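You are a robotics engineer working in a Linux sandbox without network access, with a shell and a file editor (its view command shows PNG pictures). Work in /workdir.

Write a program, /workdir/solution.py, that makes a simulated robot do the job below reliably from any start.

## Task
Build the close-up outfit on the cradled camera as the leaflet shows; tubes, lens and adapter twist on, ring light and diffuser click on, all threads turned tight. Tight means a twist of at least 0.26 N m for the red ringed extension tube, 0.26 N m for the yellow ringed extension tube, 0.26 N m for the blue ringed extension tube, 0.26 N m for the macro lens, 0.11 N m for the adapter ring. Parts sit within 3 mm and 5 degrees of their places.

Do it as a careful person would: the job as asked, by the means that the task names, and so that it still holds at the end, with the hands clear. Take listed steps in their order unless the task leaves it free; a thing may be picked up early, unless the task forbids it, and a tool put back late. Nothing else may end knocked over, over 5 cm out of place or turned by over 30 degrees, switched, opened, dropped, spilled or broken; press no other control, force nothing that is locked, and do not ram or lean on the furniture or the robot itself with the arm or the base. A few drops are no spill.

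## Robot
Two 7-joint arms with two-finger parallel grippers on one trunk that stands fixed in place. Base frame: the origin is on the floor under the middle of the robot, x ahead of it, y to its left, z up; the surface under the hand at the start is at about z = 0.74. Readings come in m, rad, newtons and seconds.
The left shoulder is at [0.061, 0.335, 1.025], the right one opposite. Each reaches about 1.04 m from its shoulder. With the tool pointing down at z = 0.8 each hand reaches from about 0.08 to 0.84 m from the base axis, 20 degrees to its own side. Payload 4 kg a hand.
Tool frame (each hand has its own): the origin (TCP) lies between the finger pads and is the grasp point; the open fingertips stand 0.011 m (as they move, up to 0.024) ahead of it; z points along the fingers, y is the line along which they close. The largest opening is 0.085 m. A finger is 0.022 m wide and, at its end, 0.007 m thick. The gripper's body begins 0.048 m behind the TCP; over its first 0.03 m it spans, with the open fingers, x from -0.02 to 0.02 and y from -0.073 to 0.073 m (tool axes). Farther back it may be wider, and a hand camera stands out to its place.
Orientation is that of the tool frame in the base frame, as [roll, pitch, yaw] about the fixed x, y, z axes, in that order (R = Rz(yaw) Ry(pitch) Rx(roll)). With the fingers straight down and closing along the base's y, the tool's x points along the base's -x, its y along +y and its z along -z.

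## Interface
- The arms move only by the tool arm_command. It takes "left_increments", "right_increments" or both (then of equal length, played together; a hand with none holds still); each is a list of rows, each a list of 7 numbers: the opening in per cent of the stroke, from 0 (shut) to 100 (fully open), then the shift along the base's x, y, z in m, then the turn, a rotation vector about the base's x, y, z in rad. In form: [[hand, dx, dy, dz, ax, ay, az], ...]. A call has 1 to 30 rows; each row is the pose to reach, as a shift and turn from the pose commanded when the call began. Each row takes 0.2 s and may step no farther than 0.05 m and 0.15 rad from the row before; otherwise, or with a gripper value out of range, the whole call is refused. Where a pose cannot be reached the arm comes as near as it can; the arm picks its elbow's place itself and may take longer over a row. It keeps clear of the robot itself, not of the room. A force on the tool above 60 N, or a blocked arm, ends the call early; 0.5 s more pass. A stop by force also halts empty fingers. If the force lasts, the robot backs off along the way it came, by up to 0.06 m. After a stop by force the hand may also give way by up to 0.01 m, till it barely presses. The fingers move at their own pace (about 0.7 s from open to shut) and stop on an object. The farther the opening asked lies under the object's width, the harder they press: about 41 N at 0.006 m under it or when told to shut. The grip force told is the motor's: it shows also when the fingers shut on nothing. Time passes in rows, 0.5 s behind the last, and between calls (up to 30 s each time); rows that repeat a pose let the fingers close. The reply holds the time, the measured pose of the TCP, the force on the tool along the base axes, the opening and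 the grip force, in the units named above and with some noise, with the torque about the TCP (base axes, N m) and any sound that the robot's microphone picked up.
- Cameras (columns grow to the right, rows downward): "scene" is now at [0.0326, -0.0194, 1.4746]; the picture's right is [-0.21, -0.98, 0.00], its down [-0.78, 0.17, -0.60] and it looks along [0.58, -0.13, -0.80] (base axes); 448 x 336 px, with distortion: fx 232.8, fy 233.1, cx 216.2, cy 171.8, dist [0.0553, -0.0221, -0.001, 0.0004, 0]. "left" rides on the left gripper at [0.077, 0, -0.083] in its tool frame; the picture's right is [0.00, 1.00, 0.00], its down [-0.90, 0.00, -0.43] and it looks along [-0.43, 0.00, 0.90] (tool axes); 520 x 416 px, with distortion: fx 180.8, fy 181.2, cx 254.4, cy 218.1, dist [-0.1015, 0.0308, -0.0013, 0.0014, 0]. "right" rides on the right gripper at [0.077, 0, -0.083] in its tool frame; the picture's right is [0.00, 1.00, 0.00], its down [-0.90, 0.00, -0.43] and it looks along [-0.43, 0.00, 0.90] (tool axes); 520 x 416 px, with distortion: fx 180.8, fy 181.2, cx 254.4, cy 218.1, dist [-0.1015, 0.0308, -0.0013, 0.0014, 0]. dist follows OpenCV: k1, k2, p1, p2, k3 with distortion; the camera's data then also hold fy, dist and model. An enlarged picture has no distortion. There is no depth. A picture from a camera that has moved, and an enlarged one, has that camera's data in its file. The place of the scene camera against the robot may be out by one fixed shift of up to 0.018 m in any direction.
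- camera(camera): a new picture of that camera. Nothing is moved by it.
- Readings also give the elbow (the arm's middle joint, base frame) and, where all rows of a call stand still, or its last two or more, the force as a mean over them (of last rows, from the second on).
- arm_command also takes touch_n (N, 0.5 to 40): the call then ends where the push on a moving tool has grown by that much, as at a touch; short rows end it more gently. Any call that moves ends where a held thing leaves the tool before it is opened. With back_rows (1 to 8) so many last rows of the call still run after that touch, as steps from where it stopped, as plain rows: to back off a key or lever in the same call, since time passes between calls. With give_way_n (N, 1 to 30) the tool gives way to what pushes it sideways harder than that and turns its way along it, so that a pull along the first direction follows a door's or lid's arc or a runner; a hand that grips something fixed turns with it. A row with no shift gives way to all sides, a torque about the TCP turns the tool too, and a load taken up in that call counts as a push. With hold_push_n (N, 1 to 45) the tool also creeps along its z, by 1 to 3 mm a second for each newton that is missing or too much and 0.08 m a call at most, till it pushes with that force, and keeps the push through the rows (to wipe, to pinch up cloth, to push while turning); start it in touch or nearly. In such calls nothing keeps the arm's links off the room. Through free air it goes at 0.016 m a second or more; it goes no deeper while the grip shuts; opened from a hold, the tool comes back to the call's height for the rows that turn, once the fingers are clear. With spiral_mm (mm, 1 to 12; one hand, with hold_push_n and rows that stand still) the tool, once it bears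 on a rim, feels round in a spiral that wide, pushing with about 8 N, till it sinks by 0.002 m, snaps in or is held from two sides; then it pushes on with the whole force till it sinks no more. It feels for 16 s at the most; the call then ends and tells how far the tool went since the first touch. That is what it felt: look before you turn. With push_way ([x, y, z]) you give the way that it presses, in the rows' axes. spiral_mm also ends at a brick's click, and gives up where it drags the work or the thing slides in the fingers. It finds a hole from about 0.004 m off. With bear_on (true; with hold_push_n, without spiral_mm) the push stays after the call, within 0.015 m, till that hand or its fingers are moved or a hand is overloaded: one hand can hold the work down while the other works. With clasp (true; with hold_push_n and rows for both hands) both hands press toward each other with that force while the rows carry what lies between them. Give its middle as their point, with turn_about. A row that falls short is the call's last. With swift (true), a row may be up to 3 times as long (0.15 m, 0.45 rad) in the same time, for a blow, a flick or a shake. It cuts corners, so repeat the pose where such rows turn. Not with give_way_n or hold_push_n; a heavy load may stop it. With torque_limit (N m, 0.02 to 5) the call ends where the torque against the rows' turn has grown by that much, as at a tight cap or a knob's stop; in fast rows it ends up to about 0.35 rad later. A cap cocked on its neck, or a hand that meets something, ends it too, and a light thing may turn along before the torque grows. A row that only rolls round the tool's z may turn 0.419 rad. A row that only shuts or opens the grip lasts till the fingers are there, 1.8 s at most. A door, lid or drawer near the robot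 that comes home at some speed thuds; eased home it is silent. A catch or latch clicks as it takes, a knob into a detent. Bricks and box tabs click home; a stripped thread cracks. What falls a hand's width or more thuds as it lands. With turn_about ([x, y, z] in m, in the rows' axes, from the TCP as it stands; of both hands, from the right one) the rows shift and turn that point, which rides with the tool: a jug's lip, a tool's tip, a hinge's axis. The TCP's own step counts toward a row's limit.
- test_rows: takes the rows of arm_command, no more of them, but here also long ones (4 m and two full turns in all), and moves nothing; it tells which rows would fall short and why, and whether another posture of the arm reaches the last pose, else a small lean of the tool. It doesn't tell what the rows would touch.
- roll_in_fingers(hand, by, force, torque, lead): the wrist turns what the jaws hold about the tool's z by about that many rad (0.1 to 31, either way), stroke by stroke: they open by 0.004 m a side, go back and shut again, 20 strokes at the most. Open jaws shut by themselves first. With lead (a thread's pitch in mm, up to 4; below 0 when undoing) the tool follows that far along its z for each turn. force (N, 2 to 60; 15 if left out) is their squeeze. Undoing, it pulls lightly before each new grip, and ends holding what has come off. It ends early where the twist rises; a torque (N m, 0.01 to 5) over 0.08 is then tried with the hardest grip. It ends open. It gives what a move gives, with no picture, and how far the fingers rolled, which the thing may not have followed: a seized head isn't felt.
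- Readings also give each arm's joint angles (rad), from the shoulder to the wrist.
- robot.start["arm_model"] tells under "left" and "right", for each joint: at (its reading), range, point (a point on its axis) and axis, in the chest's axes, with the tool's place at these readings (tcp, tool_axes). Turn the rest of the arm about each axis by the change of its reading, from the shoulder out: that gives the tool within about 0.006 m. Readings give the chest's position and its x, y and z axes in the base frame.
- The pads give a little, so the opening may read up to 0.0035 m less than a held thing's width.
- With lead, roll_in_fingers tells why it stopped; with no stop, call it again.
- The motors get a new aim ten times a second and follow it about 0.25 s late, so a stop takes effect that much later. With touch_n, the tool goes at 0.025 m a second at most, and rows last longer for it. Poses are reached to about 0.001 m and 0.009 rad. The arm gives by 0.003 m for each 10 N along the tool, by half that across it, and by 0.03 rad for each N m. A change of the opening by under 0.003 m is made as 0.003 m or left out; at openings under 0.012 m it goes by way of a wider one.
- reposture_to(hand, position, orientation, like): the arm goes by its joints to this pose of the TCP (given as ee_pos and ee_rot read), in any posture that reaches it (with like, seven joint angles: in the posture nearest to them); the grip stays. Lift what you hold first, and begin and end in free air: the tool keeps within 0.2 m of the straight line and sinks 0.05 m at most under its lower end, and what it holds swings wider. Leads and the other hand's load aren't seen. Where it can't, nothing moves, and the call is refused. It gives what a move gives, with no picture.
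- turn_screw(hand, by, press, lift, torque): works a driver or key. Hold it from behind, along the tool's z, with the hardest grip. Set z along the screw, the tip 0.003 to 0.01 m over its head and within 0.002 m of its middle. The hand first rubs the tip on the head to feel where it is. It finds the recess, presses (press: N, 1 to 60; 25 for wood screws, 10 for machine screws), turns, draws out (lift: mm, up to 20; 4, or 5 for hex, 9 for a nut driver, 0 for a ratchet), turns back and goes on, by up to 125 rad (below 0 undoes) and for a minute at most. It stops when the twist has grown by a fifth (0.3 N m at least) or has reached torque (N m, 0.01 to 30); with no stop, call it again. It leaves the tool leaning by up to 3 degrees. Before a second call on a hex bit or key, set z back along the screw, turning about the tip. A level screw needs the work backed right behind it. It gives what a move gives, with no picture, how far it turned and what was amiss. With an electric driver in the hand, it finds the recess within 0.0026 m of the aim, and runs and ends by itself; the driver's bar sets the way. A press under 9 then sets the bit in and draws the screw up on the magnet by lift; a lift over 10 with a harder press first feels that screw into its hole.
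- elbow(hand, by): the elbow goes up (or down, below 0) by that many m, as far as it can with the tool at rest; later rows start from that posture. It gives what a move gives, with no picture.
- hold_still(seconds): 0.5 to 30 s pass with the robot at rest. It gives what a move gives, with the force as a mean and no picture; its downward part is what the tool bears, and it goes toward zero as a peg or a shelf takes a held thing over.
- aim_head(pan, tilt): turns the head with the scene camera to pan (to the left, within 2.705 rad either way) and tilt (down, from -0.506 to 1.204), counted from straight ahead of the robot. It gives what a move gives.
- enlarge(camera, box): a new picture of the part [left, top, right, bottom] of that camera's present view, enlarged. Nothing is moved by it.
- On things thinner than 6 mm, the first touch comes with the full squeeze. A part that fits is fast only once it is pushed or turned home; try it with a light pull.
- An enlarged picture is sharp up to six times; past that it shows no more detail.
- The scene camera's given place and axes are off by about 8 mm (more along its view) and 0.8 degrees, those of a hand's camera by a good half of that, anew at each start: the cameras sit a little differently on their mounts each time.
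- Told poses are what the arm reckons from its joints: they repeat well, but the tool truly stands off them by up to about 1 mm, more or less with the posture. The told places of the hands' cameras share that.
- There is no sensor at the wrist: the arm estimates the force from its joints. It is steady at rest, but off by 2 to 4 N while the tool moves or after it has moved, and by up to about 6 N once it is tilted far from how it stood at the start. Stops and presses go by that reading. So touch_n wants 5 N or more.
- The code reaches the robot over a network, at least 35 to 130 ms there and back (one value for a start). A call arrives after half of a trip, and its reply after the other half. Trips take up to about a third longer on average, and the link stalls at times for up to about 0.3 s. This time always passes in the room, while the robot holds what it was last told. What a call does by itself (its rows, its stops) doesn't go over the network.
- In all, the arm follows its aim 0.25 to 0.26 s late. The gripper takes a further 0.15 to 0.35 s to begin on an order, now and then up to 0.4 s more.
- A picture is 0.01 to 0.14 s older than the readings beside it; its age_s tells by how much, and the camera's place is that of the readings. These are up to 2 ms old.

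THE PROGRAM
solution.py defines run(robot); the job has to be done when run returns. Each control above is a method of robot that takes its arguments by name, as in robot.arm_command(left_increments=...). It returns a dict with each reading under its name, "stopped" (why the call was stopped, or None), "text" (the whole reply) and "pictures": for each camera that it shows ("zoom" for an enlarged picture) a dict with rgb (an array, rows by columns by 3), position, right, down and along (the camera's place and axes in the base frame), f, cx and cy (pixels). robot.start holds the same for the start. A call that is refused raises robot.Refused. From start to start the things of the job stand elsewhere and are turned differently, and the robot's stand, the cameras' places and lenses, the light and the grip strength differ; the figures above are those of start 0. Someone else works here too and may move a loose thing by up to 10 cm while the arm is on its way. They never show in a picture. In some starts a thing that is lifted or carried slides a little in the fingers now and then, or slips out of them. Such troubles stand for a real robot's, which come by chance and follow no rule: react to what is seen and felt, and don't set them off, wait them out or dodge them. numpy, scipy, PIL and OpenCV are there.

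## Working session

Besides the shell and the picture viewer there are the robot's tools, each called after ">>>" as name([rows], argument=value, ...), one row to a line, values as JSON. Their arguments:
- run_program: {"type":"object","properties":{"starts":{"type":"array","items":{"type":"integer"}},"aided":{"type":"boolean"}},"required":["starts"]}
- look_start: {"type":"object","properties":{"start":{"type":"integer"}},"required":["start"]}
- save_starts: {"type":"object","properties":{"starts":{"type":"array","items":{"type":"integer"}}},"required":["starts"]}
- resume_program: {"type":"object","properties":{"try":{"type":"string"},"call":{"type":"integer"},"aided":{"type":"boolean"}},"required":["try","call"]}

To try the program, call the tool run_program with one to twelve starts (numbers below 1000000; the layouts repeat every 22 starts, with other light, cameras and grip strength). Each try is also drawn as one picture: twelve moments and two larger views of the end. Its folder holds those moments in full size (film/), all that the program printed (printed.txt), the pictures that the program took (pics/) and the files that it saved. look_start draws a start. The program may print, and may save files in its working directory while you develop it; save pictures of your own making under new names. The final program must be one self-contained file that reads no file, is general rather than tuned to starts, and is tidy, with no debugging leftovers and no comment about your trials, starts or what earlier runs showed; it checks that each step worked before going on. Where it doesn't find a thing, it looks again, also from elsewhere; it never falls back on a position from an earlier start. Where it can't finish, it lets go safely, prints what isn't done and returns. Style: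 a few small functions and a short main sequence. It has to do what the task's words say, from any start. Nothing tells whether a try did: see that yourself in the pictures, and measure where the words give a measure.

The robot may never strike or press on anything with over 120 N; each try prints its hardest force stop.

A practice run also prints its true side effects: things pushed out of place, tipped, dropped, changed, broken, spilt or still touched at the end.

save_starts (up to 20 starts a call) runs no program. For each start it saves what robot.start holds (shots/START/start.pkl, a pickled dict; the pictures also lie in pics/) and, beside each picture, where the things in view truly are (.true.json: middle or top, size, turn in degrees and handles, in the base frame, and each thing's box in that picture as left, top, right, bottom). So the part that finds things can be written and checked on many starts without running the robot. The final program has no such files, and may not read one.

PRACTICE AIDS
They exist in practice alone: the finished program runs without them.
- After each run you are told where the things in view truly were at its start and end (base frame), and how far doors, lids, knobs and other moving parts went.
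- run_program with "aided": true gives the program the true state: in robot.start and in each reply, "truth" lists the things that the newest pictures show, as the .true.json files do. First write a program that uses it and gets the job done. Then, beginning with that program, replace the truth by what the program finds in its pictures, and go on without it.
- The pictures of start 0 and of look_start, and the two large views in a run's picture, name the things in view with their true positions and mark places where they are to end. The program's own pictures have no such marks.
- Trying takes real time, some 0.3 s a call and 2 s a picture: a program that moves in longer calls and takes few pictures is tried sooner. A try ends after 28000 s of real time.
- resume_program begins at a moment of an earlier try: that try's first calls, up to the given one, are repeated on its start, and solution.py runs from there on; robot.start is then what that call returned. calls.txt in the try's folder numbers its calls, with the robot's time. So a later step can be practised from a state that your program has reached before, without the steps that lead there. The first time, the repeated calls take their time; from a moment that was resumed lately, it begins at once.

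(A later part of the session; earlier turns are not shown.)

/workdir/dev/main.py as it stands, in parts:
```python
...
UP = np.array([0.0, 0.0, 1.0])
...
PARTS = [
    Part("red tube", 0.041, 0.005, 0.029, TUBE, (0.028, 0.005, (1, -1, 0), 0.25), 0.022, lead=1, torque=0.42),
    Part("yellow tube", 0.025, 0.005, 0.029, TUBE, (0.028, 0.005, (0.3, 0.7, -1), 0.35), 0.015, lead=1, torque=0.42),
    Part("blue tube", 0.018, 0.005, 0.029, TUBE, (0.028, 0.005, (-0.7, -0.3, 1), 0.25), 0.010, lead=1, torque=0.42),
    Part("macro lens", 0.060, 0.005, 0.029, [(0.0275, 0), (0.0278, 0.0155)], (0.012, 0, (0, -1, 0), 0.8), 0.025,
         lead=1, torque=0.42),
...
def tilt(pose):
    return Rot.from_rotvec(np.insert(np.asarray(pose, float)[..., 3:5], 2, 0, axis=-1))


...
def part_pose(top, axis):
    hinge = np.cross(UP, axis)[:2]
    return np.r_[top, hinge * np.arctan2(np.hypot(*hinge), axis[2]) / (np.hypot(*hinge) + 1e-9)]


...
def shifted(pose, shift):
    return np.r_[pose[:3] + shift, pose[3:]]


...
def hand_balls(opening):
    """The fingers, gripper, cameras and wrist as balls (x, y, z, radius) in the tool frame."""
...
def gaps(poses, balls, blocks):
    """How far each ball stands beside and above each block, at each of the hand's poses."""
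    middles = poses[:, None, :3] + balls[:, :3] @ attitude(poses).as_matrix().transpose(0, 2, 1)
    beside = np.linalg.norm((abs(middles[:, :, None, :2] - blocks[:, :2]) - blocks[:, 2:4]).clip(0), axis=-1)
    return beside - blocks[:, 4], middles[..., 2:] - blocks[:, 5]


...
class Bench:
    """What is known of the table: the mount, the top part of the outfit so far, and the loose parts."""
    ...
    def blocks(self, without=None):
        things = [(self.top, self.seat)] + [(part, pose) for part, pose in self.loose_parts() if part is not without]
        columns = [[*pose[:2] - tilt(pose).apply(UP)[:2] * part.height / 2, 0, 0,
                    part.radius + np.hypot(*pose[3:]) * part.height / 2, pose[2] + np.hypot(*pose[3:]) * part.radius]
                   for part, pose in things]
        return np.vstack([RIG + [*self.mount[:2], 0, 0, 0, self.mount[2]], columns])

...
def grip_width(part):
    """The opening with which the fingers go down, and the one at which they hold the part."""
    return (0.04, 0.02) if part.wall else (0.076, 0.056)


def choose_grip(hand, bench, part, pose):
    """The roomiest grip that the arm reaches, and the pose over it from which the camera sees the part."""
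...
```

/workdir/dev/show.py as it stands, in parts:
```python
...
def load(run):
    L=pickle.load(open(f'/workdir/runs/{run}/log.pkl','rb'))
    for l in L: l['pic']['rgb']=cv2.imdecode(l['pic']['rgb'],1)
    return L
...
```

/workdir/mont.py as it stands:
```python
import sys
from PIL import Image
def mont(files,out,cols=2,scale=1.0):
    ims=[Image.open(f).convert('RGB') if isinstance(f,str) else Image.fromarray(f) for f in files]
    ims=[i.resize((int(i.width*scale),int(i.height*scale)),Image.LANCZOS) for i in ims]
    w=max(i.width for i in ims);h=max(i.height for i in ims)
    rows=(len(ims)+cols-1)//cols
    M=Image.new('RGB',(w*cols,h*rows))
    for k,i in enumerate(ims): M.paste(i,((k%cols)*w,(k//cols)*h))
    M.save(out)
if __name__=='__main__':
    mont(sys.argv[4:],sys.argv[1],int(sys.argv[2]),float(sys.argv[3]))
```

```bash
cd /workdir; cat dev/wrap.py; cat dev/build.sh; cat lg.py; cat dev/show.py; nproc
```

```text
# ---- development logging ----
import pickle, time, traceback
np.set_printoptions(precision=4, suppress=True, linewidth=220)
_LOG, _PICS, _T, _S = [], [], {}, dict(t=0, n=0)
def _say(*a):
    _LOG.append(' '.join(str(x) for x in a))
class _Proxy:
    def __init__(s, robot):
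        s._r = robot; s.start = robot.start; s.Refused = robot.Refused
    def __getattr__(s, name):
        def f(**kw):
            try: r = getattr(s._r, name)(**kw)
            except Exception as e:
                _say('REFUSED', name, str(e)[:300]); raise
            _S['n'] += 1; _S['t'] = r.get('t', _S['t'])
            for t in r.get('truth') or []: _T[t['name']] = t
            if name == 'enlarge':
                _PICS.append(dict(pic=r['pictures']['zoom'], t=_S['t'], truth=dict(_T), fits=[])); return r
            extra = [l[:230] for l in r['text'].split('\n') if not l.startswith(('left_', 'right_', 'chest', 'head pan', 't:', 'left joints', 'right joints'))]
            if name == 'test_rows':
                _say('   test', extra); return r
            o = {k: v for k, v in kw.items() if 'increments' not in k and k not in ('hand', 'push_way')}
            p = hand_pose(r['right_ee_pos'], Rot.from_euler('xyz', r['right_ee_rot']), r['right_joint angles'][6] - 2.4)
            _say(f"  #{_S['n']} {r['t']} {name[:4]}{len(kw.get('right_increments', []))} {o or ''} {p} F={r['right_force']} w={r['right_width']} q={np.round(r['right_joint angles'], 1)[4:]}", extra or '')
            return r
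        return f
_fit = View.fit
def _logged_fit(s, part, guess, spread, draws=15000):
    t0 = time.time(); out = _fit(s, part, guess, spread, draws)
    key = [k for k in _T if part.name.split()[0] in k and 'lead' not in k and 'plug' not in k and (part.name != 'ring light' or k == 'ring light')]
    note = ''
    if key:
        t = _T[key[0]]; c = out[0][:3] - tilt(out[0]).apply(UP) * part.height / 2
        if part is MOUNT: c = out[0][:3] + [0.007, 0.004, -0.0175]
        note = f"err={((c - t['centre']) * 1000).round(1)} tilt={t['tilt']}"
    if _PICS: _PICS[-1]['fits'].append((part.name, guess, spread, draws, out)); _PICS[-1]['error'] = _S['hand'].camera_error
    _say(f"   fit[{len(_PICS) - 1}] {part.name} {out[0][:3]} tilt={np.degrees(out[0][3:]).round(1)} d={((out[0] - guess)[:3] * 1000).round(1)} q={out[1]:.2f} m={out[2]:.2f} {note}")
    return out
View.fit = _logged_fit
_init = Hand.__init__
def _hinit(s, robot): _init(s, robot); _S['hand'] = s
Hand.__init__ = _hinit
def _traced(name):
    f = globals()[name]
    def g(*a, **k):
        _say(f"> {name} t={_S['t']}", *[x.name for x in a if isinstance(x, Part)])
        try: out = f(*a, **k)
        except Trouble as e:
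            if not hasattr(e, 'said'):
                e.said = 1; _say('TROUBLE', name, e); print(f"[{_S['t']} #{_S['n']} {name}] {str(e)[:120]}")
            raise
        if name == 'calibrate': _say('cal', _S['hand'].camera_error * 1000, out)
        return out
    globals()[name] = g
for _n in 'find_mount survey calibrate take put_on inspect twist click recover put_down'.split():
    if _n in globals(): _traced(_n)
_run = run
def run(robot):
    try: _run(_Proxy(robot))
    except Exception: print(traceback.format_exc()[-600:]); _say(traceback.format_exc())
    finally:
        print('end t', _S['t'])
        open('log.txt', 'w').write('\n'.join(_LOG) + '\n')
        for p in _PICS: p['pic'] = dict(p['pic'], rgb=cv2.imencode('.png', p['pic']['rgb'])[1])
        pickle.dump(_PICS, open('log.pkl', 'wb'))
#!/bin/sh
cd /workdir && cat dev/main.py dev/wrap.py > solution.py && python3 -c "import solution"
import sys,re
# usage: lg.py run from_t to_t [fits|all]
f=open(f'runs/{sys.argv[1]}/log.txt').read().split('\n'); a,b=float(sys.argv[2]),float(sys.argv[3]); mode=sys.argv[4] if len(sys.argv)>4 else 'all'
t=0; sec=''
for l in f:
    m=re.match(r'  #\d+ ([\d.]+)',l)
    if m: t=float(m[1])
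    if l.startswith('>'): sec=l.split()[1]
    if not a<=t<=b or 'every row is in reach' in l: continue
    if sec in('survey','find_mount','calibrate') and 'fit[' in l and mode!='survey': continue
    if mode=='fits' and m and not ('[\'' in l or '["' in l): continue
    l=re.sub(r' +',' ',l).replace('[ ','[').replace("the twist at the wrist rose to the torque asked for","TORQUE")
    print(l[:260])
import sys,pickle,numpy as np,cv2
sys.path.insert(0,'/workdir'); sys.path.insert(0,'/workdir/dev')
from mont import mont
from main import *
np.set_printoptions(precision=2,suppress=True,linewidth=200)
PN={p.name:p for p in PARTS+[MOUNT]}
def load(run):
    L=pickle.load(open(f'/workdir/runs/{run}/log.pkl','rb'))
    for l in L: l['pic']['rgb']=cv2.imdecode(l['pic']['rgb'],1)
    return L
def draw(l,fits=None,txt=''):
    im=l['pic']['rgb'].copy(); v=View(l['pic'],l.get('error',np.zeros(6)))
    for name,guess,spread,draws,out in (l['fits'] if fits is None else fits):
        for r,d in PN[name].rims:
            px,_,seen=v.outline([(r,d)],out[0][None],40)
            for p in px[0][seen[0]]: cv2.circle(im,(int(round(p.real)),int(round(p.imag))),1 if len(l['fits'])==1 else 0,(255,0,255),-1)
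        if len(l['fits'])==1: txt+=f' {name} {out[1]:.2f} {out[2]:.2f}'
    cv2.putText(im,txt,(5,20),0,.6,(255,0,0),2); return im
if __name__=='__main__':
    ims=[]
    for a in sys.argv[3:]:
        run,idx=a.split(':'); L=load(run)
        ims+=[draw(L[int(i)],txt=i) for i in idx.split(',')]
    mont(ims,'/workdir/pics/a.png',int(sys.argv[1]),float(sys.argv[2]))
2
```

```bash
cd /workdir; grep -n "take\|TROUBLE\|test" runs/015_start13/log.txt | cut -c1-300 | tail -60
```

```text
114:> take t=79.3 red tube
115:   test ['every row is in reach']
118:   test ['every row is in reach']
152:> take t=148.3 yellow tube
153:   test ['every row is in reach']
156:   test ['every row is in reach']
159:TROUBLE take no grip reaches the yellow tube
168:    take(hand, bench, part)
173:  File "solution.py", line 418, in take
```

```bash
cd /workdir; python3 lg.py 015_start0 60 175 | cut -c1-220
```

```text
 #29 60.7 arm_6 [0.5004 -0.1385 1.0405 0.0008 -0.2481 -2.9008] F=[-0.3, -0.3, 0.2] w=0.0852 q=[0.3 1.1 -0.4] 
 #32 68.7 arm_9 [0.3788 0.1327 1.0408 -0.0025 -0.2561 -2.9016] F=[-1.1, -1.1, 0.7] w=0.0852 q=[0.5 1.4 -1.1] 
 #35 77.6 arm_14 [0.4195 -0.3695 1.0412 0.0037 -0.2515 -2.9007] F=[-1.2, 0.9, -0.5] w=0.0852 q=[-0. 1. 0.4] 
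> take t=77.6 red tube
 #39 86.7 arm_15 [0.4786 0.1368 0.8459 -0.2865 0.0159 -2.7989] F=[0.4, -0.9, -1.3] w=0.0852 q=[0.4 1.7 -0.7] 
 fit[21] red tube [0.4801 0.119 0.7846] tilt=[-14.4 -0. ] d=[1.4 1.1 3.3] q=0.66 m=1.00 err=[0.1 0.9 -0.3] tilt=14
 #42 88.3 arm_1 [0.4811 0.1366 0.8505 -0.2467 -0.0017 -2.8012] F=[1.0, 1.5, -0.6] w=0.0764 q=[0.4 1.6 -0.7] 
 #43 89.3 arm_1 [0.4799 0.1253 0.8128 -0.2568 -0.0001 -2.8002] F=[1.0, -0.7, -0.4] w=0.0764 q=[0.4 1.5 -0.7] 
 #44 90.0 arm_1 [0.4801 0.1265 0.8114 -0.2549 0.0005 -2.8003] F=[0.5, -0.4, -0.6] w=0.0764 q=[0.4 1.5 -0.7] 
 #45 90.8 arm_1 [0.4802 0.1265 0.8116 -0.2546 -0.0006 -2.7994] F=[0.5, -0.5, -0.6] w=0.0764 q=[0.4 1.5 -0.7] 
 #46 91.6 arm_1 [0.4796 0.1253 0.8128 -0.2546 -0.0006 -2.7994] F=[0.6, 0.3, -1.5] w=0.0764 q=[0.4 1.5 -0.7] 
 #47 93.7 arm_7 {'touch_n': 10} [0.48 0.1179 0.7822 -0.2571 0.0008 -2.8001] F=[0.2, 1.1, -0.2] w=0.0764 q=[0.4 1.4 -0.7] 
 #48 95.5 arm_1 [0.4805 0.1188 0.7826 -0.2501 -0.0011 -2.7998] F=[0.5, -0.1, -1.0] w=0.0568 q=[0.4 1.4 -0.7] 
 #49 96.5 arm_2 [0.4793 0.1353 0.85 -0.2501 -0.0011 -2.7998] F=[0.6, 0.2, -1.7] w=0.0568 q=[0.4 1.6 -0.7] 
> put_on t=96.5 red tube
 #50 101.1 arm_20 [0.5927 -0.1398 0.8698 0.0015 -0.0006 -0.3996] F=[-0.1, 1.2, -2.1] w=0.0568 q=[0.7 1.2 1.9] 
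 #51 101.9 arm_1 [0.5929 -0.1402 0.8701 -0.0004 -0.002 -0.4036] F=[-0.3, 1.2, -1.8] w=0.0568 q=[0.7 1.2 1.9] 
 fit[22] camera mount [0.5399 -0.1188 0.7902] tilt=[0.3 1.1] d=[0.5 -0.5 -0.5] q=0.83 m=1.00 err=[-0.1 0.2 -1.3] tilt=0
 fit[23] red tube [0.593 -0.1406 0.8698] tilt=[-0.4 -0.5] d=[-0.4 -0.4 -2.3] q=0.62 m=1.00 err=[-0.9 0.3 -1.7] tilt=0
 #54 103.3 arm_2 [0.5402 -0.1188 0.8565 0.0086 0.0061 -0.3956] F=[0.1, -0.5, -0.7] w=0.0568 q=[0.7 1.1 1.8] 
 #55 104.0 arm_1 [0.5393 -0.1182 0.8351 0.0089 0.0092 -0.4036] F=[-0.9, 0.4, -1.1] w=0.0568 q=[0.7 1.1 1.8] 
 #56 104.8 arm_1 [0.5406 -0.1188 0.8367 0.0108 0.0085 -0.4026] F=[-1.0, -0.5, -1.2] w=0.0568 q=[0.7 1.1 1.8] 
 #57 105.6 arm_1 [0.5394 -0.1187 0.8351 0.0108 0.0085 -0.4026] F=[0.9, -0.8, -1.5] w=0.0568 q=[0.7 1.1 1.8] 
 #58 106.3 arm_1 [0.5395 -0.1188 0.8351 0.0108 0.0085 -0.4026] F=[0.8, -0.9, -1.5] w=0.0568 q=[0.7 1.1 1.8] 
 #59 108.3 arm_9 {'touch_n': 6} [0.539 -0.1183 0.8266 0.0099 0.0088 -0.4036] F=[1.6, 0.0, 1.9] w=0.0568 q=[0.8 1.1 1.8] ["stopped in row 7 (right hand): the force on the tool changed by as much as was asked; the commande
 #60 109.5 arm_1 [0.54 -0.1182 0.8264 0.0099 0.0088 -0.4036] F=[0.5, -0.1, 1.2] w=0.0708 q=[0.8 1.1 1.8] 
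 #61 110.5 arm_2 [0.5397 -0.1188 0.8784 0.0104 0.0075 -0.4046] F=[0.2, 0.9, -2.3] w=0.0708 q=[0.7 1.2 1.8] 
> inspect t=110.5 red tube
 #62 115.2 arm_19 [0.5401 -0.1178 0.8815 0.0065 0.0039 -2.6006] F=[1.0, -0.7, -1.6] w=0.0848 q=[0.3 1. -0.1] 
 fit[24] red tube [0.5403 -0.118 0.8284] tilt=[0.4 -0.2] d=[0.5 0.8 2.1] q=0.67 m=1.00 err=[0.4 1.1 -0.1] tilt=0
> twist t=115.2 red tube
 #64 116.7 arm_1 [0.5403 -0.1183 0.8515 -0.001 0.0029 -2.5986] F=[-0.3, 0.6, 0.0] w=0.07 q=[0.3 1. -0.1] 
 #65 118.3 arm_5 {'touch_n': 10} [0.5406 -0.1183 0.8264 -0.0047 -0.0051 -2.6076] F=[0.3, 0.2, 0.9] w=0.07 q=[0.3 0.9 -0.1] 
 #66 132.3 roll0 {'by': 3, 'force': 20, 'torque': 0.42, 'lead': 1} [0.5397 -0.118 0.8267 -0.0029 -0.0064 -3.6566] F=[1.1, -0.2, -0.4] w=0.0684 q=[0. 0.9 -1. ] ['fingers rolled: 1.047', 'strokes: 3', 'stopped: TORQUE']
 #67 144.3 roll0 {'by': 3, 'force': 20, 'torque': 0.42, 'lead': 1} [0.5393 -0.1182 0.827 -0.0065 -0.0044 -3.6406] F=[0.1, 1.1, -0.5] w=0.0684 q=[0. 0.9 -0.9] ['fingers rolled: 0.017', 'strokes: 2', 'stopped: TORQUE']
 #68 145.6 arm_1 [0.5393 -0.1182 0.827 -0.0065 -0.0044 -3.6406] F=[0.1, 1.1, -0.4] w=0.0716 q=[0. 0.9 -0.9] 
 #69 146.5 arm_2 [0.5387 -0.1185 0.8794 -0.0047 -0.0054 -3.6406] F=[1.0, -0.6, -2.2] w=0.0716 q=[0. 1. -0.9] 
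> inspect t=146.5 red tube
 #70 149.7 arm_11 [0.5404 -0.1184 0.8803 -0.0051 0.0016 -2.5976] F=[-0.2, 0.2, -1.8] w=0.0852 q=[0.2 1. -0. ] 
 fit[25] red tube [0.5405 -0.1183 0.8281] tilt=[0.3 -0.5] d=[0.7 0.5 1.9] q=0.67 m=1.00 err=[0.7 0.8 0.6] tilt=0
> take t=149.7 yellow tube
 #73 151.9 arm_6 [0.617 0.0339 0.85 -0.0257 0.0126 -2.6024] F=[0.0, -1.1, 0.0] w=0.0852 q=[0.2 1.4 -0.1] 
 fit[26] yellow tube [0.6181 0.0351 0.7728] tilt=[0.1 0. ] d=[2. 3.2 -1.8] q=0.66 m=1.00 err=[0.1 1.1 0.3] tilt=0
 #76 153.5 arm_1 [0.6181 0.0353 0.8486 -0.0031 -0.0018 -2.6026] F=[-0.5, 0.8, -0.1] w=0.0764 q=[0.2 1.3 -0.1] 
 #77 154.4 arm_2 [0.6182 0.0348 0.7996 0.0024 -0.0009 -2.6006] F=[0.8, 0.4, 0.1] w=0.0764 q=[0.2 1.2 -0.1] 
 #78 156.0 arm_5 {'touch_n': 10} [0.6182 0.035 0.7781 0.0014 0.0008 -2.6006] F=[0.9, 0.9, 1.0] w=0.0764 q=[0.2 1.2 -0.1] 
 #79 157.7 arm_1 [0.6186 0.0356 0.7794 0.0041 0.0001 -2.6006] F=[0.6, 0.1, -0.9] w=0.0568 q=[0.2 1.2 -0.1] 
 #80 158.8 arm_2 [0.6171 0.0351 0.8478 -0.0041 -0.0002 -2.5916] F=[0.0, 0.2, -1.6] w=0.0568 q=[0.2 1.3 -0.1] 
> put_on t=158.8 yellow tube
 #81 163.2 arm_19 [0.5943 -0.141 0.8997 -0.0032 0.0068 -0.4066] F=[0.3, 0.5, -0.1] w=0.0568 q=[0.6 1.3 2. ] 
 fit[27] red tube [0.5399 -0.1187 0.8279] tilt=[-0.5 1.3] d=[-0.6 -0.4 -0.3] q=0.78 m=1.00 err=[-0.6 0.2 0.4] tilt=0
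 fit[28] yellow tube [0.5942 -0.1414 0.8915] tilt=[0.1 0.1] d=[-0.8 -0.3 -1.6] q=0.57 m=1.00 err=[-0.9 0.6 -2. ] tilt=0
 #84 164.6 arm_2 [0.539 -0.118 0.8867 -0.0045 -0.0013 -0.4076] F=[2.2, 0.3, -1.4] w=0.0568 q=[0.6 1.2 1.9] 
 #85 165.4 arm_1 [0.5406 -0.1184 0.8647 -0.0044 0.004 -0.3996] F=[0.1, -0.3, -1.0] w=0.0568 q=[0.6 1.1 1.9] 
 #86 166.1 arm_1 [0.5394 -0.1185 0.8646 -0.0062 0.0048 -0.4016] F=[1.1, -0.2, -1.2] w=0.0568 q=[0.6 1.1 1.8] 
 #87 166.9 arm_1 [0.541 -0.1175 0.8655 -0.0058 0.0057 -0.4016] F=[0.2, -0.2, -2.1] w=0.0568 q=[0.6 1.1 1.9] 
 #88 167.7 arm_1 [0.5397 -0.1186 0.8654 -0.0062 0.0048 -0.4016] F=[1.9, 0.4, -1.5] w=0.0568 q=[0.6 1.1 1.9] 
 #89 169.6 arm_9 {'touch_n': 6} [0.5391 -0.1187 0.8547 -0.0025 0.0032 -0.4016] F=[0.5, 0.2, 1.3] w=0.0568 q=[0.6 1.1 1.8] ["stopped in row 7 (right hand): the force on the tool changed by as much as was asked; the comman
 #90 170.8 arm_1 [0.5399 -0.119 0.8545 -0.0025 0.0032 -0.4016] F=[0.5, 0.5, 0.3] w=0.0708 q=[0.6 1.1 1.8] 
 #91 171.8 arm_2 [0.5395 -0.1188 0.9001 -0.0025 0.0032 -0.4016] F=[2.0, 0.0, -1.7] w=0.0708 q=[0.6 1.2 1.9] 
> inspect t=171.8 yellow tube
```

```bash
cd /workdir; sed -n 152,160p runs/015_start13/log.txt | cut -c1-300; cat tab.py | head -40; ls shots; python3 tab.py 2>/dev/null | head -60
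```

```text
> take t=148.3 yellow tube
   test ['every row is in reach']
  #72 151.3 arm_9  [ 0.71    0.2204  0.8438  0.2252 -0.5114 -2.3217] F=[2.5, 1.2, -2.3] w=0.0851 q=[ 0.4  0.8 -0.1] 
   fit[26] yellow tube [0.7206 0.2111 0.7704] tilt=[-18.4  -1.9] d=[-0.2  2.2 -0.6] q=0.63 m=0.28 err=[0.  0.1 0.5] tilt=16
   test ['every row is in reach']
  #75 153.2 arm_4  [ 0.7102  0.2252  0.8441  0.2656 -0.4229 -2.1186] F=[-0.5, 2.5, 0.4] w=0.0851 q=[0.4 0.9 0.2] 
   fit[27] yellow tube [0.7205 0.2116 0.7714] tilt=[-17.3   1.8] d=[-0.1  0.5  1. ] q=0.59 m=0.11 err=[-0.9  0.9  1.4] tilt=16
TROUBLE take no grip reaches the yellow tube
Traceback (most recent call last):
import json,glob,pickle
for s in range(24):
    T={}
    for f in glob.glob(f'shots/{s}/pics/*.true.json'):
        for t in json.load(open(f))['things']: T[t['name']]=t
    st=pickle.load(open(f'shots/{s}/start.pkl','rb'))
    print('---',s,st['left_ee_pos'],st['right_ee_pos'], [ (c,p['rgb'].shape[:2],p['f']) for c,p in st['pictures'].items()])
    for n in sorted(T):
        t=T[n]
        if 'lead' in n or 'plug' in n: continue
        print('  ',n[:14].ljust(14),t['centre'],t.get('size'),t.get('yaw'),t.get('tilt'))
0
1
10
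11
12
13
14
15
16
17
18
19
2
20
21
22
23
3
4
5
6
7
8
9
--- 0 [0.4447, 0.1161, 1.0439] [0.4926, -0.2298, 1.0362] [('scene', (336, 448), 232.8), ('right', (416, 520), 180.8), ('left', (416, 520), 180.8)]
   adapter ring   [0.645, -0.14, 0.758] [0.058, 0.055, 0.02] -90.0 0
   blue ringed ex [0.634, -0.054, 0.757] [0.057, 0.054, 0.018] -79.0 0
   close-up work  [0.615, -0.115, 0.755] [0.42, 0.33, 0.03] -90.0 0
   cradled camera [0.547, -0.115, 0.774] [0.108, 0.074, 0.044] -90.0 0
   diffuser ring  [0.727, -0.18, 0.756] [0.094, 0.094, 0.017] -90.0 0
   macro lens     [0.452, 0.019, 0.778] [0.057, 0.057, 0.06] -100.0 0
   red ringed ext [0.48, 0.113, 0.765] [0.057, 0.054, 0.041] 39.0 14
   ring light     [0.664, -0.334, 0.755] [0.086, 0.086, 0.017] 107.0 9
   yellow ringed  [0.618, 0.034, 0.76] [0.057, 0.054, 0.025] -62.0 0
--- 1 [0.4281, 0.1672, 1.0717] [0.496, -0.2227, 1.0204] [('scene', (336, 448), 208.6), ('right', (416, 520), 180.8), ('left', (416, 520), 180.8)]
   adapter ring   [0.645, -0.09, 0.758] [0.058, 0.055, 0.02] -90.0 0
   blue ringed ex [0.705, 0.008, 0.757] [0.057, 0.054, 0.018] -153.0 0
   close-up work  [0.615, -0.065, 0.755] [0.42, 0.33, 0.03] -90.0 0
   cradled camera [0.547, -0.065, 0.774] [0.108, 0.074, 0.044] -90.0 0
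   diffuser ring  [0.727, -0.13, 0.756] [0.094, 0.094, 0.017] -90.0 0
   macro lens     [0.503, -0.165, 0.778] [0.057, 0.057, 0.06] 86.0 0
   red ringed ext [0.487, 0.086, 0.768] [0.057, 0.054, 0.041] -69.0 0
   ring light     [0.641, -0.25, 0.756] [0.086, 0.086, 0.017] -23.0 0
   yellow ringed  [0.629, 0.095, 0.76] [0.057, 0.054, 0.025] 28.0 0
--- 2 [0.4801, 0.2547, 1.0031] [0.4261, -0.1736, 1.0814] [('scene', (336, 448), 228.4), ('right', (416, 520), 180.8), ('left', (416, 520), 180.8)]
   adapter ring   [0.758, 0.059, 0.758] [0.058, 0.055, 0.02] 83.0 0
   blue ringed ex [0.602, 0.189, 0.757] [0.057, 0.054, 0.018] -177.0 0
   close-up work  [0.615, -0.015, 0.755] [0.42, 0.33, 0.03] -90.0 0
   cradled camera [0.547, -0.015, 0.774] [0.108, 0.074, 0.044] -90.0 0
   diffuser ring  [0.727, -0.08, 0.756] [0.094, 0.094, 0.017] -90.0 0
   macro lens     [0.514, -0.274, 0.77] [0.057, 0.057, 0.06] -52.0 0
   red ringed ext [0.508, 0.153, 0.768] [0.057, 0.054, 0.041] -32.0 0
   ring light     [0.695, -0.213, 0.756] [0.086, 0.086, 0.017] -117.0 0
   yellow ringed  [0.663, 0.116, 0.76] [0.057, 0.054, 0.025] -4.0 0
--- 3 [0.444, 0.1192, 1.0933] [0.4488, -0.3073, 1.0926] [('scene', (336, 448), 187.5), ('right', (416, 520), 180.8), ('left', (416, 520), 180.8)]
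   adapter ring   [0.634, -0.113, 0.758] [0.058, 0.055, 0.02] -25.0 0
   blue ringed ex [0.756, 0.021, 0.757] [0.057, 0.054, 0.018] 169.0 0
   close-up work  [0.615, -0.165, 0.755] [0.42, 0.33, 0.03] -90.0 0
   cradled camera [0.547, -0.165, 0.774] [0.108, 0.074, 0.044] -90.0 0
   diffuser ring  [0.727, -0.23, 0.756] [0.094, 0.094, 0.017] -90.0 0
   macro lens     [0.551, -0.432, 0.77] [0.057, 0.057, 0.06] 171.0 0
   red ringed ext [0.575, 0.019, 0.768] [0.057, 0.054, 0.041] 151.0 0
   ring light     [0.669, -0.385, 0.755] [0.086, 0.086, 0.017] 36.0 9
   yellow ringed  [0.75, -0.072, 0.76] [0.057, 0.054, 0.025] 44.0 0
--- 4 [0.5113, 0.1842, 1.007] [0.5073, -0.1953, 1.0352] [('scene', (336, 448), 201.7), ('right', (416, 520), 180.8), ('left', (416, 520), 180.8)]
   adapter ring   [0.645, -0.09, 0.758] [0.058, 0.055, 0.02] -90.0 0
   blue ringed ex [0.701, 0.001, 0.757] [0.057, 0.054, 0.018] 156.0 0
   close-up work  [0.615, -0.065, 0.755] [0.42, 0.33, 0.03] -90.0 0
   cradled camera [0.547, -0.065, 0.774] [0.108, 0.074, 0.044] -90.0 0
   diffuser ring  [0.727, -0.13, 0.756] [0.094, 0.094, 0.017] -90.0 0
   macro lens     [0.54, -0.263, 0.778] [0.057, 0.057, 0.06] -17.0 0
   red ringed ext [0.454, 0.143, 0.766] [0.057, 0.054, 0.041] -133.0 19
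   ring light     [0.64, -0.217, 0.756] [0.086, 0.086, 0.017] -90.0 0
   yellow ringed  [0.758, -0.234, 0.76] [0.057, 0.054, 0.025] 2.0 0
--- 5 [0.5341, 0.0983, 1.0175] [0.4862, -0.3965, 1.0368] [('scene', (336, 448), 193.9), ('right', (416, 520), 180.8), ('left', (416, 520), 180.8)]
   adapter ring   [0.695, -0.19, 0.758] [0.058, 0.055, 0.02] -90.0 0
   blue ringed ex [0.789, -0.359, 0.757] [0.057, 0.054, 0.018] -116.0 0
   close-up work  [0.665, -0.165, 0.755] [0.42, 0.33, 0.03] -90.0 0
   cradled camera [0.597, -0.165, 0.774] [0.108, 0.074, 0.044] -90.0 0
   diffuser ring  [0.777, -0.23, 0.756] [0.094, 0.094, 0.017] -90.0 0
   macro lens     [0.527, -0.353, 0.778] [0.057, 0.057, 0.06] -101.0 0
   red ringed ext [0.551, -0.003, 0.768] [0.057, 0.054, 0.041] 35.0 0
   ring light     [0.685, -0.364, 0.756] [0.086, 0.086, 0.017] 79.0 0
   yellow ringed  [0.806, -0.11, 0.76] [0.057, 0.054, 0.025] -102.0 0
```

```bash
cd /workdir; cat > dev/lay.py <<'E'
import json,glob,pickle,numpy as np
def layout(s):
    T={}
    for f in glob.glob(f'/workdir/shots/{s}/pics/*.true.json'):
        for t in json.load(open(f))['things']: T[t['name']]=t
    return T
if __name__=='__main__':
  for s in range(22):
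    T=layout(s); m=np.array([t for n,t in T.items() if 'cradled' in n][0]['centre'])
    o=f'{s:2d} m={m[0]-.007:.3f},{m[1]-.004:.3f} '
    for k in ('red','yellow','blue','macro','adapter','ring light','diffuser'):
        t=[t for n,t in T.items() if n.startswith(k) and 'lead' not in n and 'plug' not in n]
        if t: t=t[0]; o+=f" {k[0]}({t['centre'][0]:.2f},{t['centre'][1]:+.2f}{' t%d'%t['tilt'] if t['tilt'] else ''})"
    print(o)
  print(list(T)); print([t for n,t in T.items() if 'leaf' in n])
E
python3 dev/lay.py
```

```text
 0 m=0.540,-0.119  r(0.48,+0.11 t14) y(0.62,+0.03) b(0.63,-0.05) m(0.45,+0.02) a(0.65,-0.14) r(0.66,-0.33 t9) d(0.73,-0.18)
 1 m=0.540,-0.069  r(0.49,+0.09) y(0.63,+0.10) b(0.70,+0.01) m(0.50,-0.17) a(0.65,-0.09) r(0.64,-0.25) d(0.73,-0.13)
 2 m=0.540,-0.019  r(0.51,+0.15) y(0.66,+0.12) b(0.60,+0.19) m(0.51,-0.27) a(0.76,+0.06) r(0.69,-0.21) d(0.73,-0.08)
 3 m=0.540,-0.169  r(0.57,+0.02) y(0.75,-0.07) b(0.76,+0.02) m(0.55,-0.43) a(0.63,-0.11) r(0.67,-0.39 t9) d(0.73,-0.23)
 4 m=0.540,-0.069  r(0.45,+0.14 t19) y(0.76,-0.23) b(0.70,+0.00) m(0.54,-0.26) a(0.65,-0.09) r(0.64,-0.22) d(0.73,-0.13)
 5 m=0.590,-0.169  r(0.55,-0.00) y(0.81,-0.11) b(0.79,-0.36) m(0.53,-0.35) a(0.69,-0.19) r(0.69,-0.36) d(0.78,-0.23)
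 6 m=0.540,0.031  r(0.46,-0.07) y(0.66,+0.19) b(0.71,+0.10) m(0.58,-0.17) a(0.65,+0.01) r(0.69,-0.17) d(0.73,-0.03)
 7 m=0.540,-0.069  r(0.51,+0.12) y(0.62,+0.15 t23) b(0.63,+0.01) m(0.50,-0.33) a(0.65,-0.09) r(0.68,-0.27) d(0.73,-0.13)
 8 m=0.590,-0.019  r(0.60,+0.19) y(0.78,+0.17) b(0.71,+0.05) m(0.58,-0.12) a(0.69,-0.04) r(0.74,-0.22) d(0.78,-0.08)
 9 m=0.590,-0.119  r(0.54,+0.15) y(0.70,+0.02) b(0.71,-0.06) m(0.60,-0.29) a(0.68,-0.17) r(0.69,-0.27) d(0.78,-0.18)
10 m=0.540,0.031  r(0.58,+0.19) y(0.71,+0.24) b(0.67,+0.12) m(0.49,+0.21) a(0.65,+0.01) r(0.69,-0.17) d(0.73,-0.03)
11 m=0.540,-0.069  r(0.61,+0.18) y(0.62,+0.09) b(0.68,+0.01) m(0.44,-0.21 t25) a(0.65,-0.09) r(0.67,-0.26) d(0.73,-0.13)
12 m=0.540,-0.119  r(0.50,+0.09) y(0.64,+0.07) b(0.73,-0.07) m(0.56,-0.30) a(0.65,-0.14) r(0.69,-0.30) d(0.73,-0.18)
13 m=0.590,-0.019  r(0.63,+0.13) y(0.72,+0.21 t16) b(0.74,+0.11) m(0.51,-0.15) a(0.70,+0.02) r(0.69,-0.23 t9) d(0.76,-0.08)
14 m=0.540,-0.019  r(0.52,+0.16) y(0.66,+0.19) b(0.70,+0.07) m(0.49,-0.20) a(0.65,-0.04) r(0.72,-0.23 t11) d(0.73,-0.08)
15 m=0.540,-0.069  r(0.50,+0.08) y(0.73,+0.06) b(0.74,+0.15 t18) m(0.48,-0.26) a(0.74,-0.02) r(0.66,-0.27) d(0.73,-0.13)
16 m=0.540,-0.019  r(0.53,+0.17) y(0.75,+0.04) b(0.62,+0.15) m(0.52,-0.13) a(0.65,-0.04) r(0.64,-0.17) d(0.73,-0.08)
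17 m=0.540,-0.019  r(0.57,+0.11) y(0.76,+0.02) b(0.71,+0.13) m(0.49,-0.24 t16) a(0.65,-0.04) r(0.67,-0.19) d(0.73,-0.08)
18 m=0.540,-0.069  r(0.47,+0.11) y(0.63,+0.13) b(0.74,-0.00) m(0.48,-0.31) a(0.65,-0.02) r(0.65,-0.28 t10) d(0.73,-0.13)
19 m=0.540,-0.069  r(0.48,+0.15 t22) y(0.74,+0.01) b(0.76,+0.12) m(0.50,-0.22) a(0.65,-0.09) r(0.65,-0.25) d(0.73,-0.13)
20 m=0.540,-0.019  r(0.55,+0.21 t15) y(0.65,+0.16) b(0.76,+0.11) m(0.46,-0.14) a(0.71,+0.03) r(0.66,-0.22) d(0.73,-0.08)
21 m=0.540,-0.119  r(0.54,+0.08) y(0.64,+0.06) b(0.73,-0.30) m(0.46,+0.04) a(0.65,-0.14) r(0.63,-0.32) d(0.73,-0.18)
['red ringed extension tube', 'yellow ringed extension tube', 'blue ringed extension tube', 'macro lens', 'adapter ring', 'ring light', 'diffuser ring', 'cradled camera body', 'close-up work board', 'blue plug', 'blue lead', 'red plug', 'red lead', 'white plug']
[]
```

```bash
cd /workdir; cat > dev/reach.py <<'E'
import sys; sys.path[:0]=['/workdir/dev']
import main; from main import *; from lay import layout
np.set_printoptions(precision=2,suppress=True,linewidth=200)
KEY=dict(zip([p.name for p in PARTS],('red ringed extension tube', 'yellow ringed extension tube', 'blue ringed extension tube', 'macro lens', 'adapter ring', 'ring light', 'diffuser ring')))
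def bench_of(s):
    T=layout(s); m=np.array(T['cradled camera body']['centre'])+[-.007,-.004,.0175]; b=Bench(m); c=m[:2]+[.075,.004]
    for p in PARTS:
        t=T[KEY[p.name]]; d=np.array(t['centre'][:2])-c; e=abs(d)-[.165,.21]; k=np.argmax(e); o=np.zeros(3); o[k]=np.sign(d[k]); a=np.radians(t['tilt'])
        ax=UP*np.cos(a)+o*np.sin(a); b.loose[p.name]=part_pose(t['centre']+ax*p.height/2,ax)
    return b
class H:
    pose=np.array([.5,0,1,0,0,-2.6])
    def can_follow(s,*a): return True
if __name__=='__main__':
  for s in range(22):
    b=bench_of(s); o=f'{s:2d}'
    for p in PARTS:
        pose=b.loose[p.name]
        try:
            g,h=choose_grip(H(),b,p,pose); lean=np.arccos(np.clip(tilt(g).apply(UP)@tilt(pose).apply(UP),-1,1))
            beside,above=gaps(g[None],hand_balls(grip_width(p)[0]),b.blocks(without=p)); room=(np.hypot(beside.clip(0),above.clip(0))-hand_balls(0.05)[:,3:]).min()
            o+=f'  {p.name[0]} {lean:.1f}/{room*1000:3.0f}'
        except Trouble: o+=f'  {p.name[0]} -------'
        b.seat=shifted(b.seat,UP*(p.height-p.sink)); b.top=p; del b.loose[p.name]
    print(o)
E
python3 dev/reach.py; python3 -c "
import pickle
s=pickle.load(open('shots/0/start.pkl','rb'))
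for side in ('left','right'):
    m=s['arm_model'][side]; print(side, m if 0 else [ (j['range']) for j in m['joints']] if 'joints' in m else m)
"
```

```text
 0  r 0.0/ 19  y 0.0/ 15  b 0.0/ 14  m 0.0/ 34  a 0.0/ 12  r 0.0/ 12  d 0.0/ 11
 1  r 0.0/ 24  y 0.1/ 15  b 0.1/ 14  m 0.0/ 16  a 0.0/ 12  r 0.0/ 11  d 0.0/ 11
 2  r 0.0/ 24  y 0.2/ 15  b 0.2/ 13  m 0.0/ 34  a 0.3/ 11  r 0.0/ 11  d 0.1/ 11
 3  r 0.0/ 24  y 0.2/ 12  b 0.3/ 13  m 0.0/ 37  a 0.0/ 12  r 0.0/ 12  d 0.0/ 11
 4  r 0.1/ 18  y 0.1/ 13  b 0.1/ 14  m 0.0/ 41  a 0.0/ 12  r 0.0/ 11  d 0.0/ 11
 5  r 0.0/ 24  y 0.3/ 14  b 0.1/ 14  m 0.0/ 41  a 0.0/ 12  r 0.0/ 11  d 0.1/ 11
 6  r 0.0/ 24  y 0.3/ 14  b 0.3/ 13  m 0.0/ 41  a 0.0/ 12  r 0.0/ 11  d 0.1/ 11
 7  r 0.0/ 24  y 0.5/ 14  b 0.0/ 14  m 0.0/ 35  a 0.0/ 12  r 0.0/ 12  d 0.0/ 11
 8  r 0.2/ 24  y 0.6/ 13  b 0.2/ 13  m 0.0/ 14  a 0.0/ 12  r 0.0/ 11  d 0.2/ 11
 9  r 0.0/ 22  y 0.1/ 15  b 0.0/ 14  m 0.0/ 41  a 0.0/ 12  r 0.0/ 11  d 0.1/ 11
10  r 0.1/ 20  y 0.5/ 14  b 0.2/ 13  m 0.0/ 41  a 0.0/ 12  r 0.0/ 11  d 0.1/ 11
11  r 0.2/ 16  y 0.0/ 15  b 0.0/ 14  m 0.0/ 33  a 0.0/ 12  r 0.0/ 11  d 0.0/ 11
12  r 0.0/ 24  y 0.0/ 15  b 0.1/ 14  m 0.0/ 41  a 0.0/ 12  r 0.0/ 11  d 0.0/ 11
13  r 0.1/ 24  y 0.7/ 14  b 0.3/ 13  m 0.0/ 41  a 0.1/ 12  r 0.0/ 11  d 0.1/ 11
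14  r 0.0/ 24  y 0.3/ 14  b 0.2/ 13  m 0.0/ 41  a 0.0/ 12  r 0.0/ 12  d 0.1/ 11
15  r 0.0/ 24  y 0.3/ 14  b 0.7/ 12  m 0.0/ 41  a 0.2/ 12  r 0.0/ 11  d 0.0/ 11
16  r 0.0/ 24  y 0.3/ 14  b 0.2/ 13  m 0.0/ 19  a 0.0/ 12  r 0.0/ 11  d 0.1/ 11
17  r 0.0/ 18  y 0.3/ 14  b 0.3/ 13  m 0.0/ 33  a 0.0/ 12  r 0.0/ 11  d 0.1/ 11
18  r 0.0/ 24  y 0.1/ 15  b 0.2/ 13  m 0.0/ 33  a 0.0/ 12  r 0.0/ 11  d 0.0/ 11
19  r 0.2/ 19  y 0.2/ 15  b 0.4/ 13  m 0.0/ 41  a 0.0/ 12  r 0.0/ 11  d 0.0/ 11
20  r 0.4/ 20  y 0.2/ 15  b 0.4/ 13  m 0.0/ 38  a 0.1/ 12  r 0.0/ 12  d 0.1/ 11
21  r 0.0/ 24  y 0.0/ 15  b 0.0/ 14  m 0.0/ 41  a 0.0/ 12  r 0.0/ 11  d 0.0/ 11
left {'at': [0.12915, 0.37664, -0.5496, 1.45787, 0.19757, 1.36205, 2.45358], 'range': [[-3.05433, 3.05433], [-2.19911, 2.19911], [-3.05433, 3.05433], [0.03491, 2.53073], [-3.05433, 3.05433], [-2.04204, 2.04204], [-3.05433, 3.05433]], 'point': [[0.06, 0.33, -0.1284], [0.0607, 0.3353, 0.0], [0.1382, 0.3317, 0.1956], [0.2112, 0.3167, 0.3925], [0.3649, 0.1822, 0.3506], [0.4448, 0.1162, 0.3287], [0.4448, 0.116, 0.1613]], 'axis': [[0.0, 0.0, -1.0], [0.1288, 0.9917, 0.0], [0.3647, -0.0474, 0.9299], [0.5915, 0.7831, -0.1921], [0.7556, -0.6215, -0.2067], [0.6352, 0.7723, 0.0], [0.0003, -0.0003, -1.0]], 'slides': [False, False, False, False, False, False, False], 'tcp': [0.4448, 0.116, 0.0192], 'tool_axes': [[-1.0, 0.0003, -0.0003], [0.0003, 1.0, -0.0003], [0.0003, -0.0003, -1.0]]}
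right {'at': [-0.4496, 0.56845, -1.1404, 1.4563, 0.51662, 1.44199, 2.44748], 'range': [[-3.05433, 3.05433], [-2.19911, 2.19911], [-3.05433, 3.05433], [0.03491, 2.53073], [-3.05433, 3.05433], [-2.04204, 2.04204], [-3.05433, 3.05433]], 'point': [[0.06, -0.33, -0.1284], [0.0577, -0.3348, 0.0], [0.1569, -0.3898, 0.1773], [0.2557, -0.4345, 0.3577], [0.4113, -0.2977, 0.3344], [0.492, -0.2304, 0.3209], [0.4922, -0.2302, 0.1535]], 'axis': [[0.0, 0.0, 1.0], [0.4346, 0.9006, 0.0], [-0.4849, 0.234, -0.8427], [-0.5084, 0.7086, 0.4893], [-0.7624, -0.6346, 0.1268], [-0.6398, 0.7685, -0.0008], [-0.0018, -0.0004, 1.0]], 'slides': [False, False, False, False, False, False, False], 'tcp': [0.4924, -0.2301, 0.0114], 'tool_axes': [[-1.0, -0.0001, -0.0018], [-0.0001, 1.0, 0.0004], [0.0018, 0.0004, -1.0]]}
```

```bash
cd /workdir; grep -rh -i "spiral\|felt\|sank\|two sides" runs/*/printed.txt runs/*/log.txt 2>/dev/null | cut -c1-420 | head -24
```

```text
(no output)
```

```bash
cd /workdir; grep -h "touch_n': 6\|^> put_on\|^   fit" runs/015_start0/log.txt | tail -32 | cut -c1-200
```

```text
   fit[25] red tube [ 0.5405 -0.1183  0.8281] tilt=[ 0.3 -0.5] d=[0.7 0.5 1.9] q=0.67 m=1.00 err=[0.7 0.8 0.6] tilt=0
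   fit[26] yellow tube [0.6181 0.0351 0.7728] tilt=[0.1 0. ] d=[ 2.   3.2 -1.8] q=0.66 m=1.00 err=[0.1 1.1 0.3] tilt=0
> put_on t=158.8 yellow tube
   fit[27] red tube [ 0.5399 -0.1187  0.8279] tilt=[-0.5  1.3] d=[-0.6 -0.4 -0.3] q=0.78 m=1.00 err=[-0.6  0.2  0.4] tilt=0
   fit[28] yellow tube [ 0.5942 -0.1414  0.8915] tilt=[0.1 0.1] d=[-0.8 -0.3 -1.6] q=0.57 m=1.00 err=[-0.9  0.6 -2. ] tilt=0
  #89 169.6 arm_9 {'touch_n': 6} [ 0.5391 -0.1187  0.8547 -0.0025  0.0032 -0.4016] F=[0.5, 0.2, 1.3] w=0.0568 q=[0.6 1.1 1.8] ["stopped in row 7 (right hand): the force on the tool changed by as much 
   fit[29] yellow tube [ 0.5403 -0.1187  0.8482] tilt=[ 0.8 -0.8] d=[ 0.4 -0.1  0.3] q=0.64 m=1.00 err=[ 0.5  0.5 -0.3] tilt=0
   fit[30] yellow tube [ 0.5405 -0.1186  0.8483] tilt=[ 0.9 -0.8] d=[0.6 0.1 0.4] q=0.64 m=1.00 err=[0.7 0.6 0.8] tilt=0
   fit[31] blue tube [ 0.6343 -0.0539  0.7663] tilt=[-0.7 -1. ] d=[-1.   0.5  8.1] q=0.64 m=1.00 err=[ 0.4 -0.   0.3] tilt=0
   fit[32] blue tube [ 0.6343 -0.0539  0.7664] tilt=[-0.6 -0.1] d=[ 0.  -0.   0.2] q=0.67 m=1.00 err=[ 0.3 -0.   0.4] tilt=0
> put_on t=222.8 blue tube
   fit[33] yellow tube [ 0.5399 -0.1185  0.8477] tilt=[1.5 1. ] d=[-0.6  0.1 -0.5] q=0.75 m=0.11 err=[-0.3  0.8  0.2] tilt=0
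   fit[34] blue tube [ 0.5221 -0.0628  0.9043] tilt=[0.  0.7] d=[-0.2  0.5 -2. ] q=0.47 m=1.00 err=[-0.   0.2 -1.7] tilt=0
  #122 232.0 arm_9 {'touch_n': 6} [ 0.5403 -0.119   0.8713 -0.0026 -0.0151 -4.4055] F=[1.8, -0.1, 1.1] w=0.0568 q=[-0.2  1.  -1.5] ["stopped in row 9 (right hand): the force on the tool changed by as 
   fit[35] blue tube [ 0.5408 -0.1184  0.8614] tilt=[ 0.9 -0.9] d=[0.9 0.1 0.7] q=0.62 m=1.00 err=[-0.   0.7  0.4] tilt=0
   fit[36] blue tube [ 0.5403 -0.1182  0.8614] tilt=[ 0.9 -1.1] d=[0.4 0.3 0.6] q=0.63 m=1.00 err=[0.5 0.9 0.4] tilt=0
   fit[37] macro lens [0.4518 0.0197 0.807 ] tilt=[-0.   0.1] d=[0.5 1.  3.4] q=0.84 m=1.00 err=[-0.3  0.6 -1. ] tilt=0
   fit[38] macro lens [0.4519 0.0199 0.8071] tilt=[-0.2 -0.2] d=[0.2 0.3 0.1] q=0.83 m=1.00 err=[ 0.   0.9 -0.9] tilt=0
> put_on t=288.4 macro lens
   fit[39] blue tube [ 0.5398 -0.1186  0.8615] tilt=[0.8 1.6] d=[-0.6 -0.4  0.1] q=0.75 m=0.82 err=[-0.5  0.5  0.5] tilt=0
   fit[40] macro lens [ 0.582  -0.1596  0.961 ] tilt=[0.7 1. ] d=[-0.1  0.1 -1.1] q=0.60 m=1.00 err=[-1.6  0.7 -1.9] tilt=0
  #158 297.3 arm_9 {'touch_n': 6} [ 0.5404 -0.1186  0.914  -0.0061 -0.0138 -0.7936] F=[0.5, -0.6, -3.0] w=0.056 q=[0.4 1.1 1.6] ["stopped in row 7 (right hand): the force on the tool changed by as muc
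   fit[41] macro lens [ 0.5404 -0.1187  0.9153] tilt=[-0.1 -0.1] d=[ 0.6 -0.1 -1.2] q=0.81 m=0.94 err=[-0.5  0.2 -0.7] tilt=0
   fit[42] macro lens [ 0.5398 -0.1187  0.9151] tilt=[-0.1 -0.3] d=[ 0.1 -0.1 -1.4] q=0.82 m=0.94 err=[-0.1  0.2 -0.9] tilt=0
   fit[43] adapter ring [ 0.6454 -0.1391  0.7686] tilt=[ 0.3 -0.1] d=[ 2.1 -0.4  0.6] q=0.61 m=1.00 err=[0.4 0.9 0.6] tilt=0
> put_on t=352.6 adapter ring
   fit[44] macro lens [ 0.5393 -0.1192  0.9156] tilt=[1.5 1.1] d=[-0.5 -0.5  0.5] q=0.71 m=0.80 err=[-1.3  0.6 -0.4] tilt=0
   fit[45] adapter ring [ 0.5702 -0.1669  0.9747] tilt=[0.2 0.3] d=[-0.8  0.6 -1.8] q=0.52 m=0.92 err=[-0.8  1.1 -1.3] tilt=0
  #191 362.7 arm_8 {'touch_n': 6} [ 0.5399 -0.1191  0.9411  0.0019 -0.003  -1.0006] F=[-0.2, 0.9, 1.4] w=0.0576 q=[0.3 1.2 1.5] ["stopped in row 7 (right hand): the force on the tool changed by as muc
   fit[46] adapter ring [ 0.5397 -0.1188  0.9329] tilt=[-0.3 -0.6] d=[0.4 0.4 0.4] q=0.57 m=0.99 err=[-0.2  0.1 -0.1] tilt=0
   fit[47] adapter ring [ 0.5398 -0.1186  0.9315] tilt=[-0.4 -0.5] d=[ 0.5  0.6 -1.1] q=0.57 m=1.00 err=[-0.1  0.3 -0.5] tilt=0
   fit[48] ring light [ 0.6643 -0.3347  0.7643] tilt=[ 9.3 -0.3] d=[ 2.7  0.2 -0.8] q=0.74 m=1.00 err=[0.3 0.6 0.9] tilt=9
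```

View /workdir/start0/pics/000_scene.png

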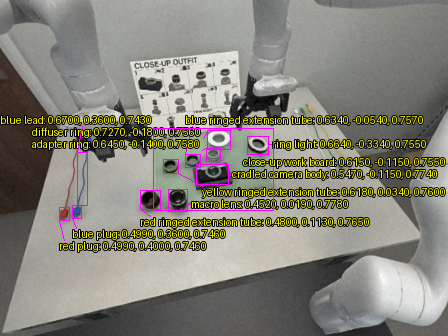

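```bash
cd /workdir; python3 -c "
import sys; sys.path[:0]=['dev']
from lay import *
for s in (0,8,13,21):
  T=layout(s); print(s,[(n,t['centre'],t['size']) for n,t in T.items() if 'lead' in n or 'plug' in n])
"; python3 dev/show.py 4 0.6 015_start5:9,10,11,12,13,14,15,16
```

```text
Traceback (most recent call last):
  File "<string>", line 5, in <module>
    T=layout(s); print(s,[(n,t['centre'],t['size']) for n,t in T.items() if 'lead' in n or 'plug' in n])
                                         ~^^^^^^^^
KeyError: 'size'
```

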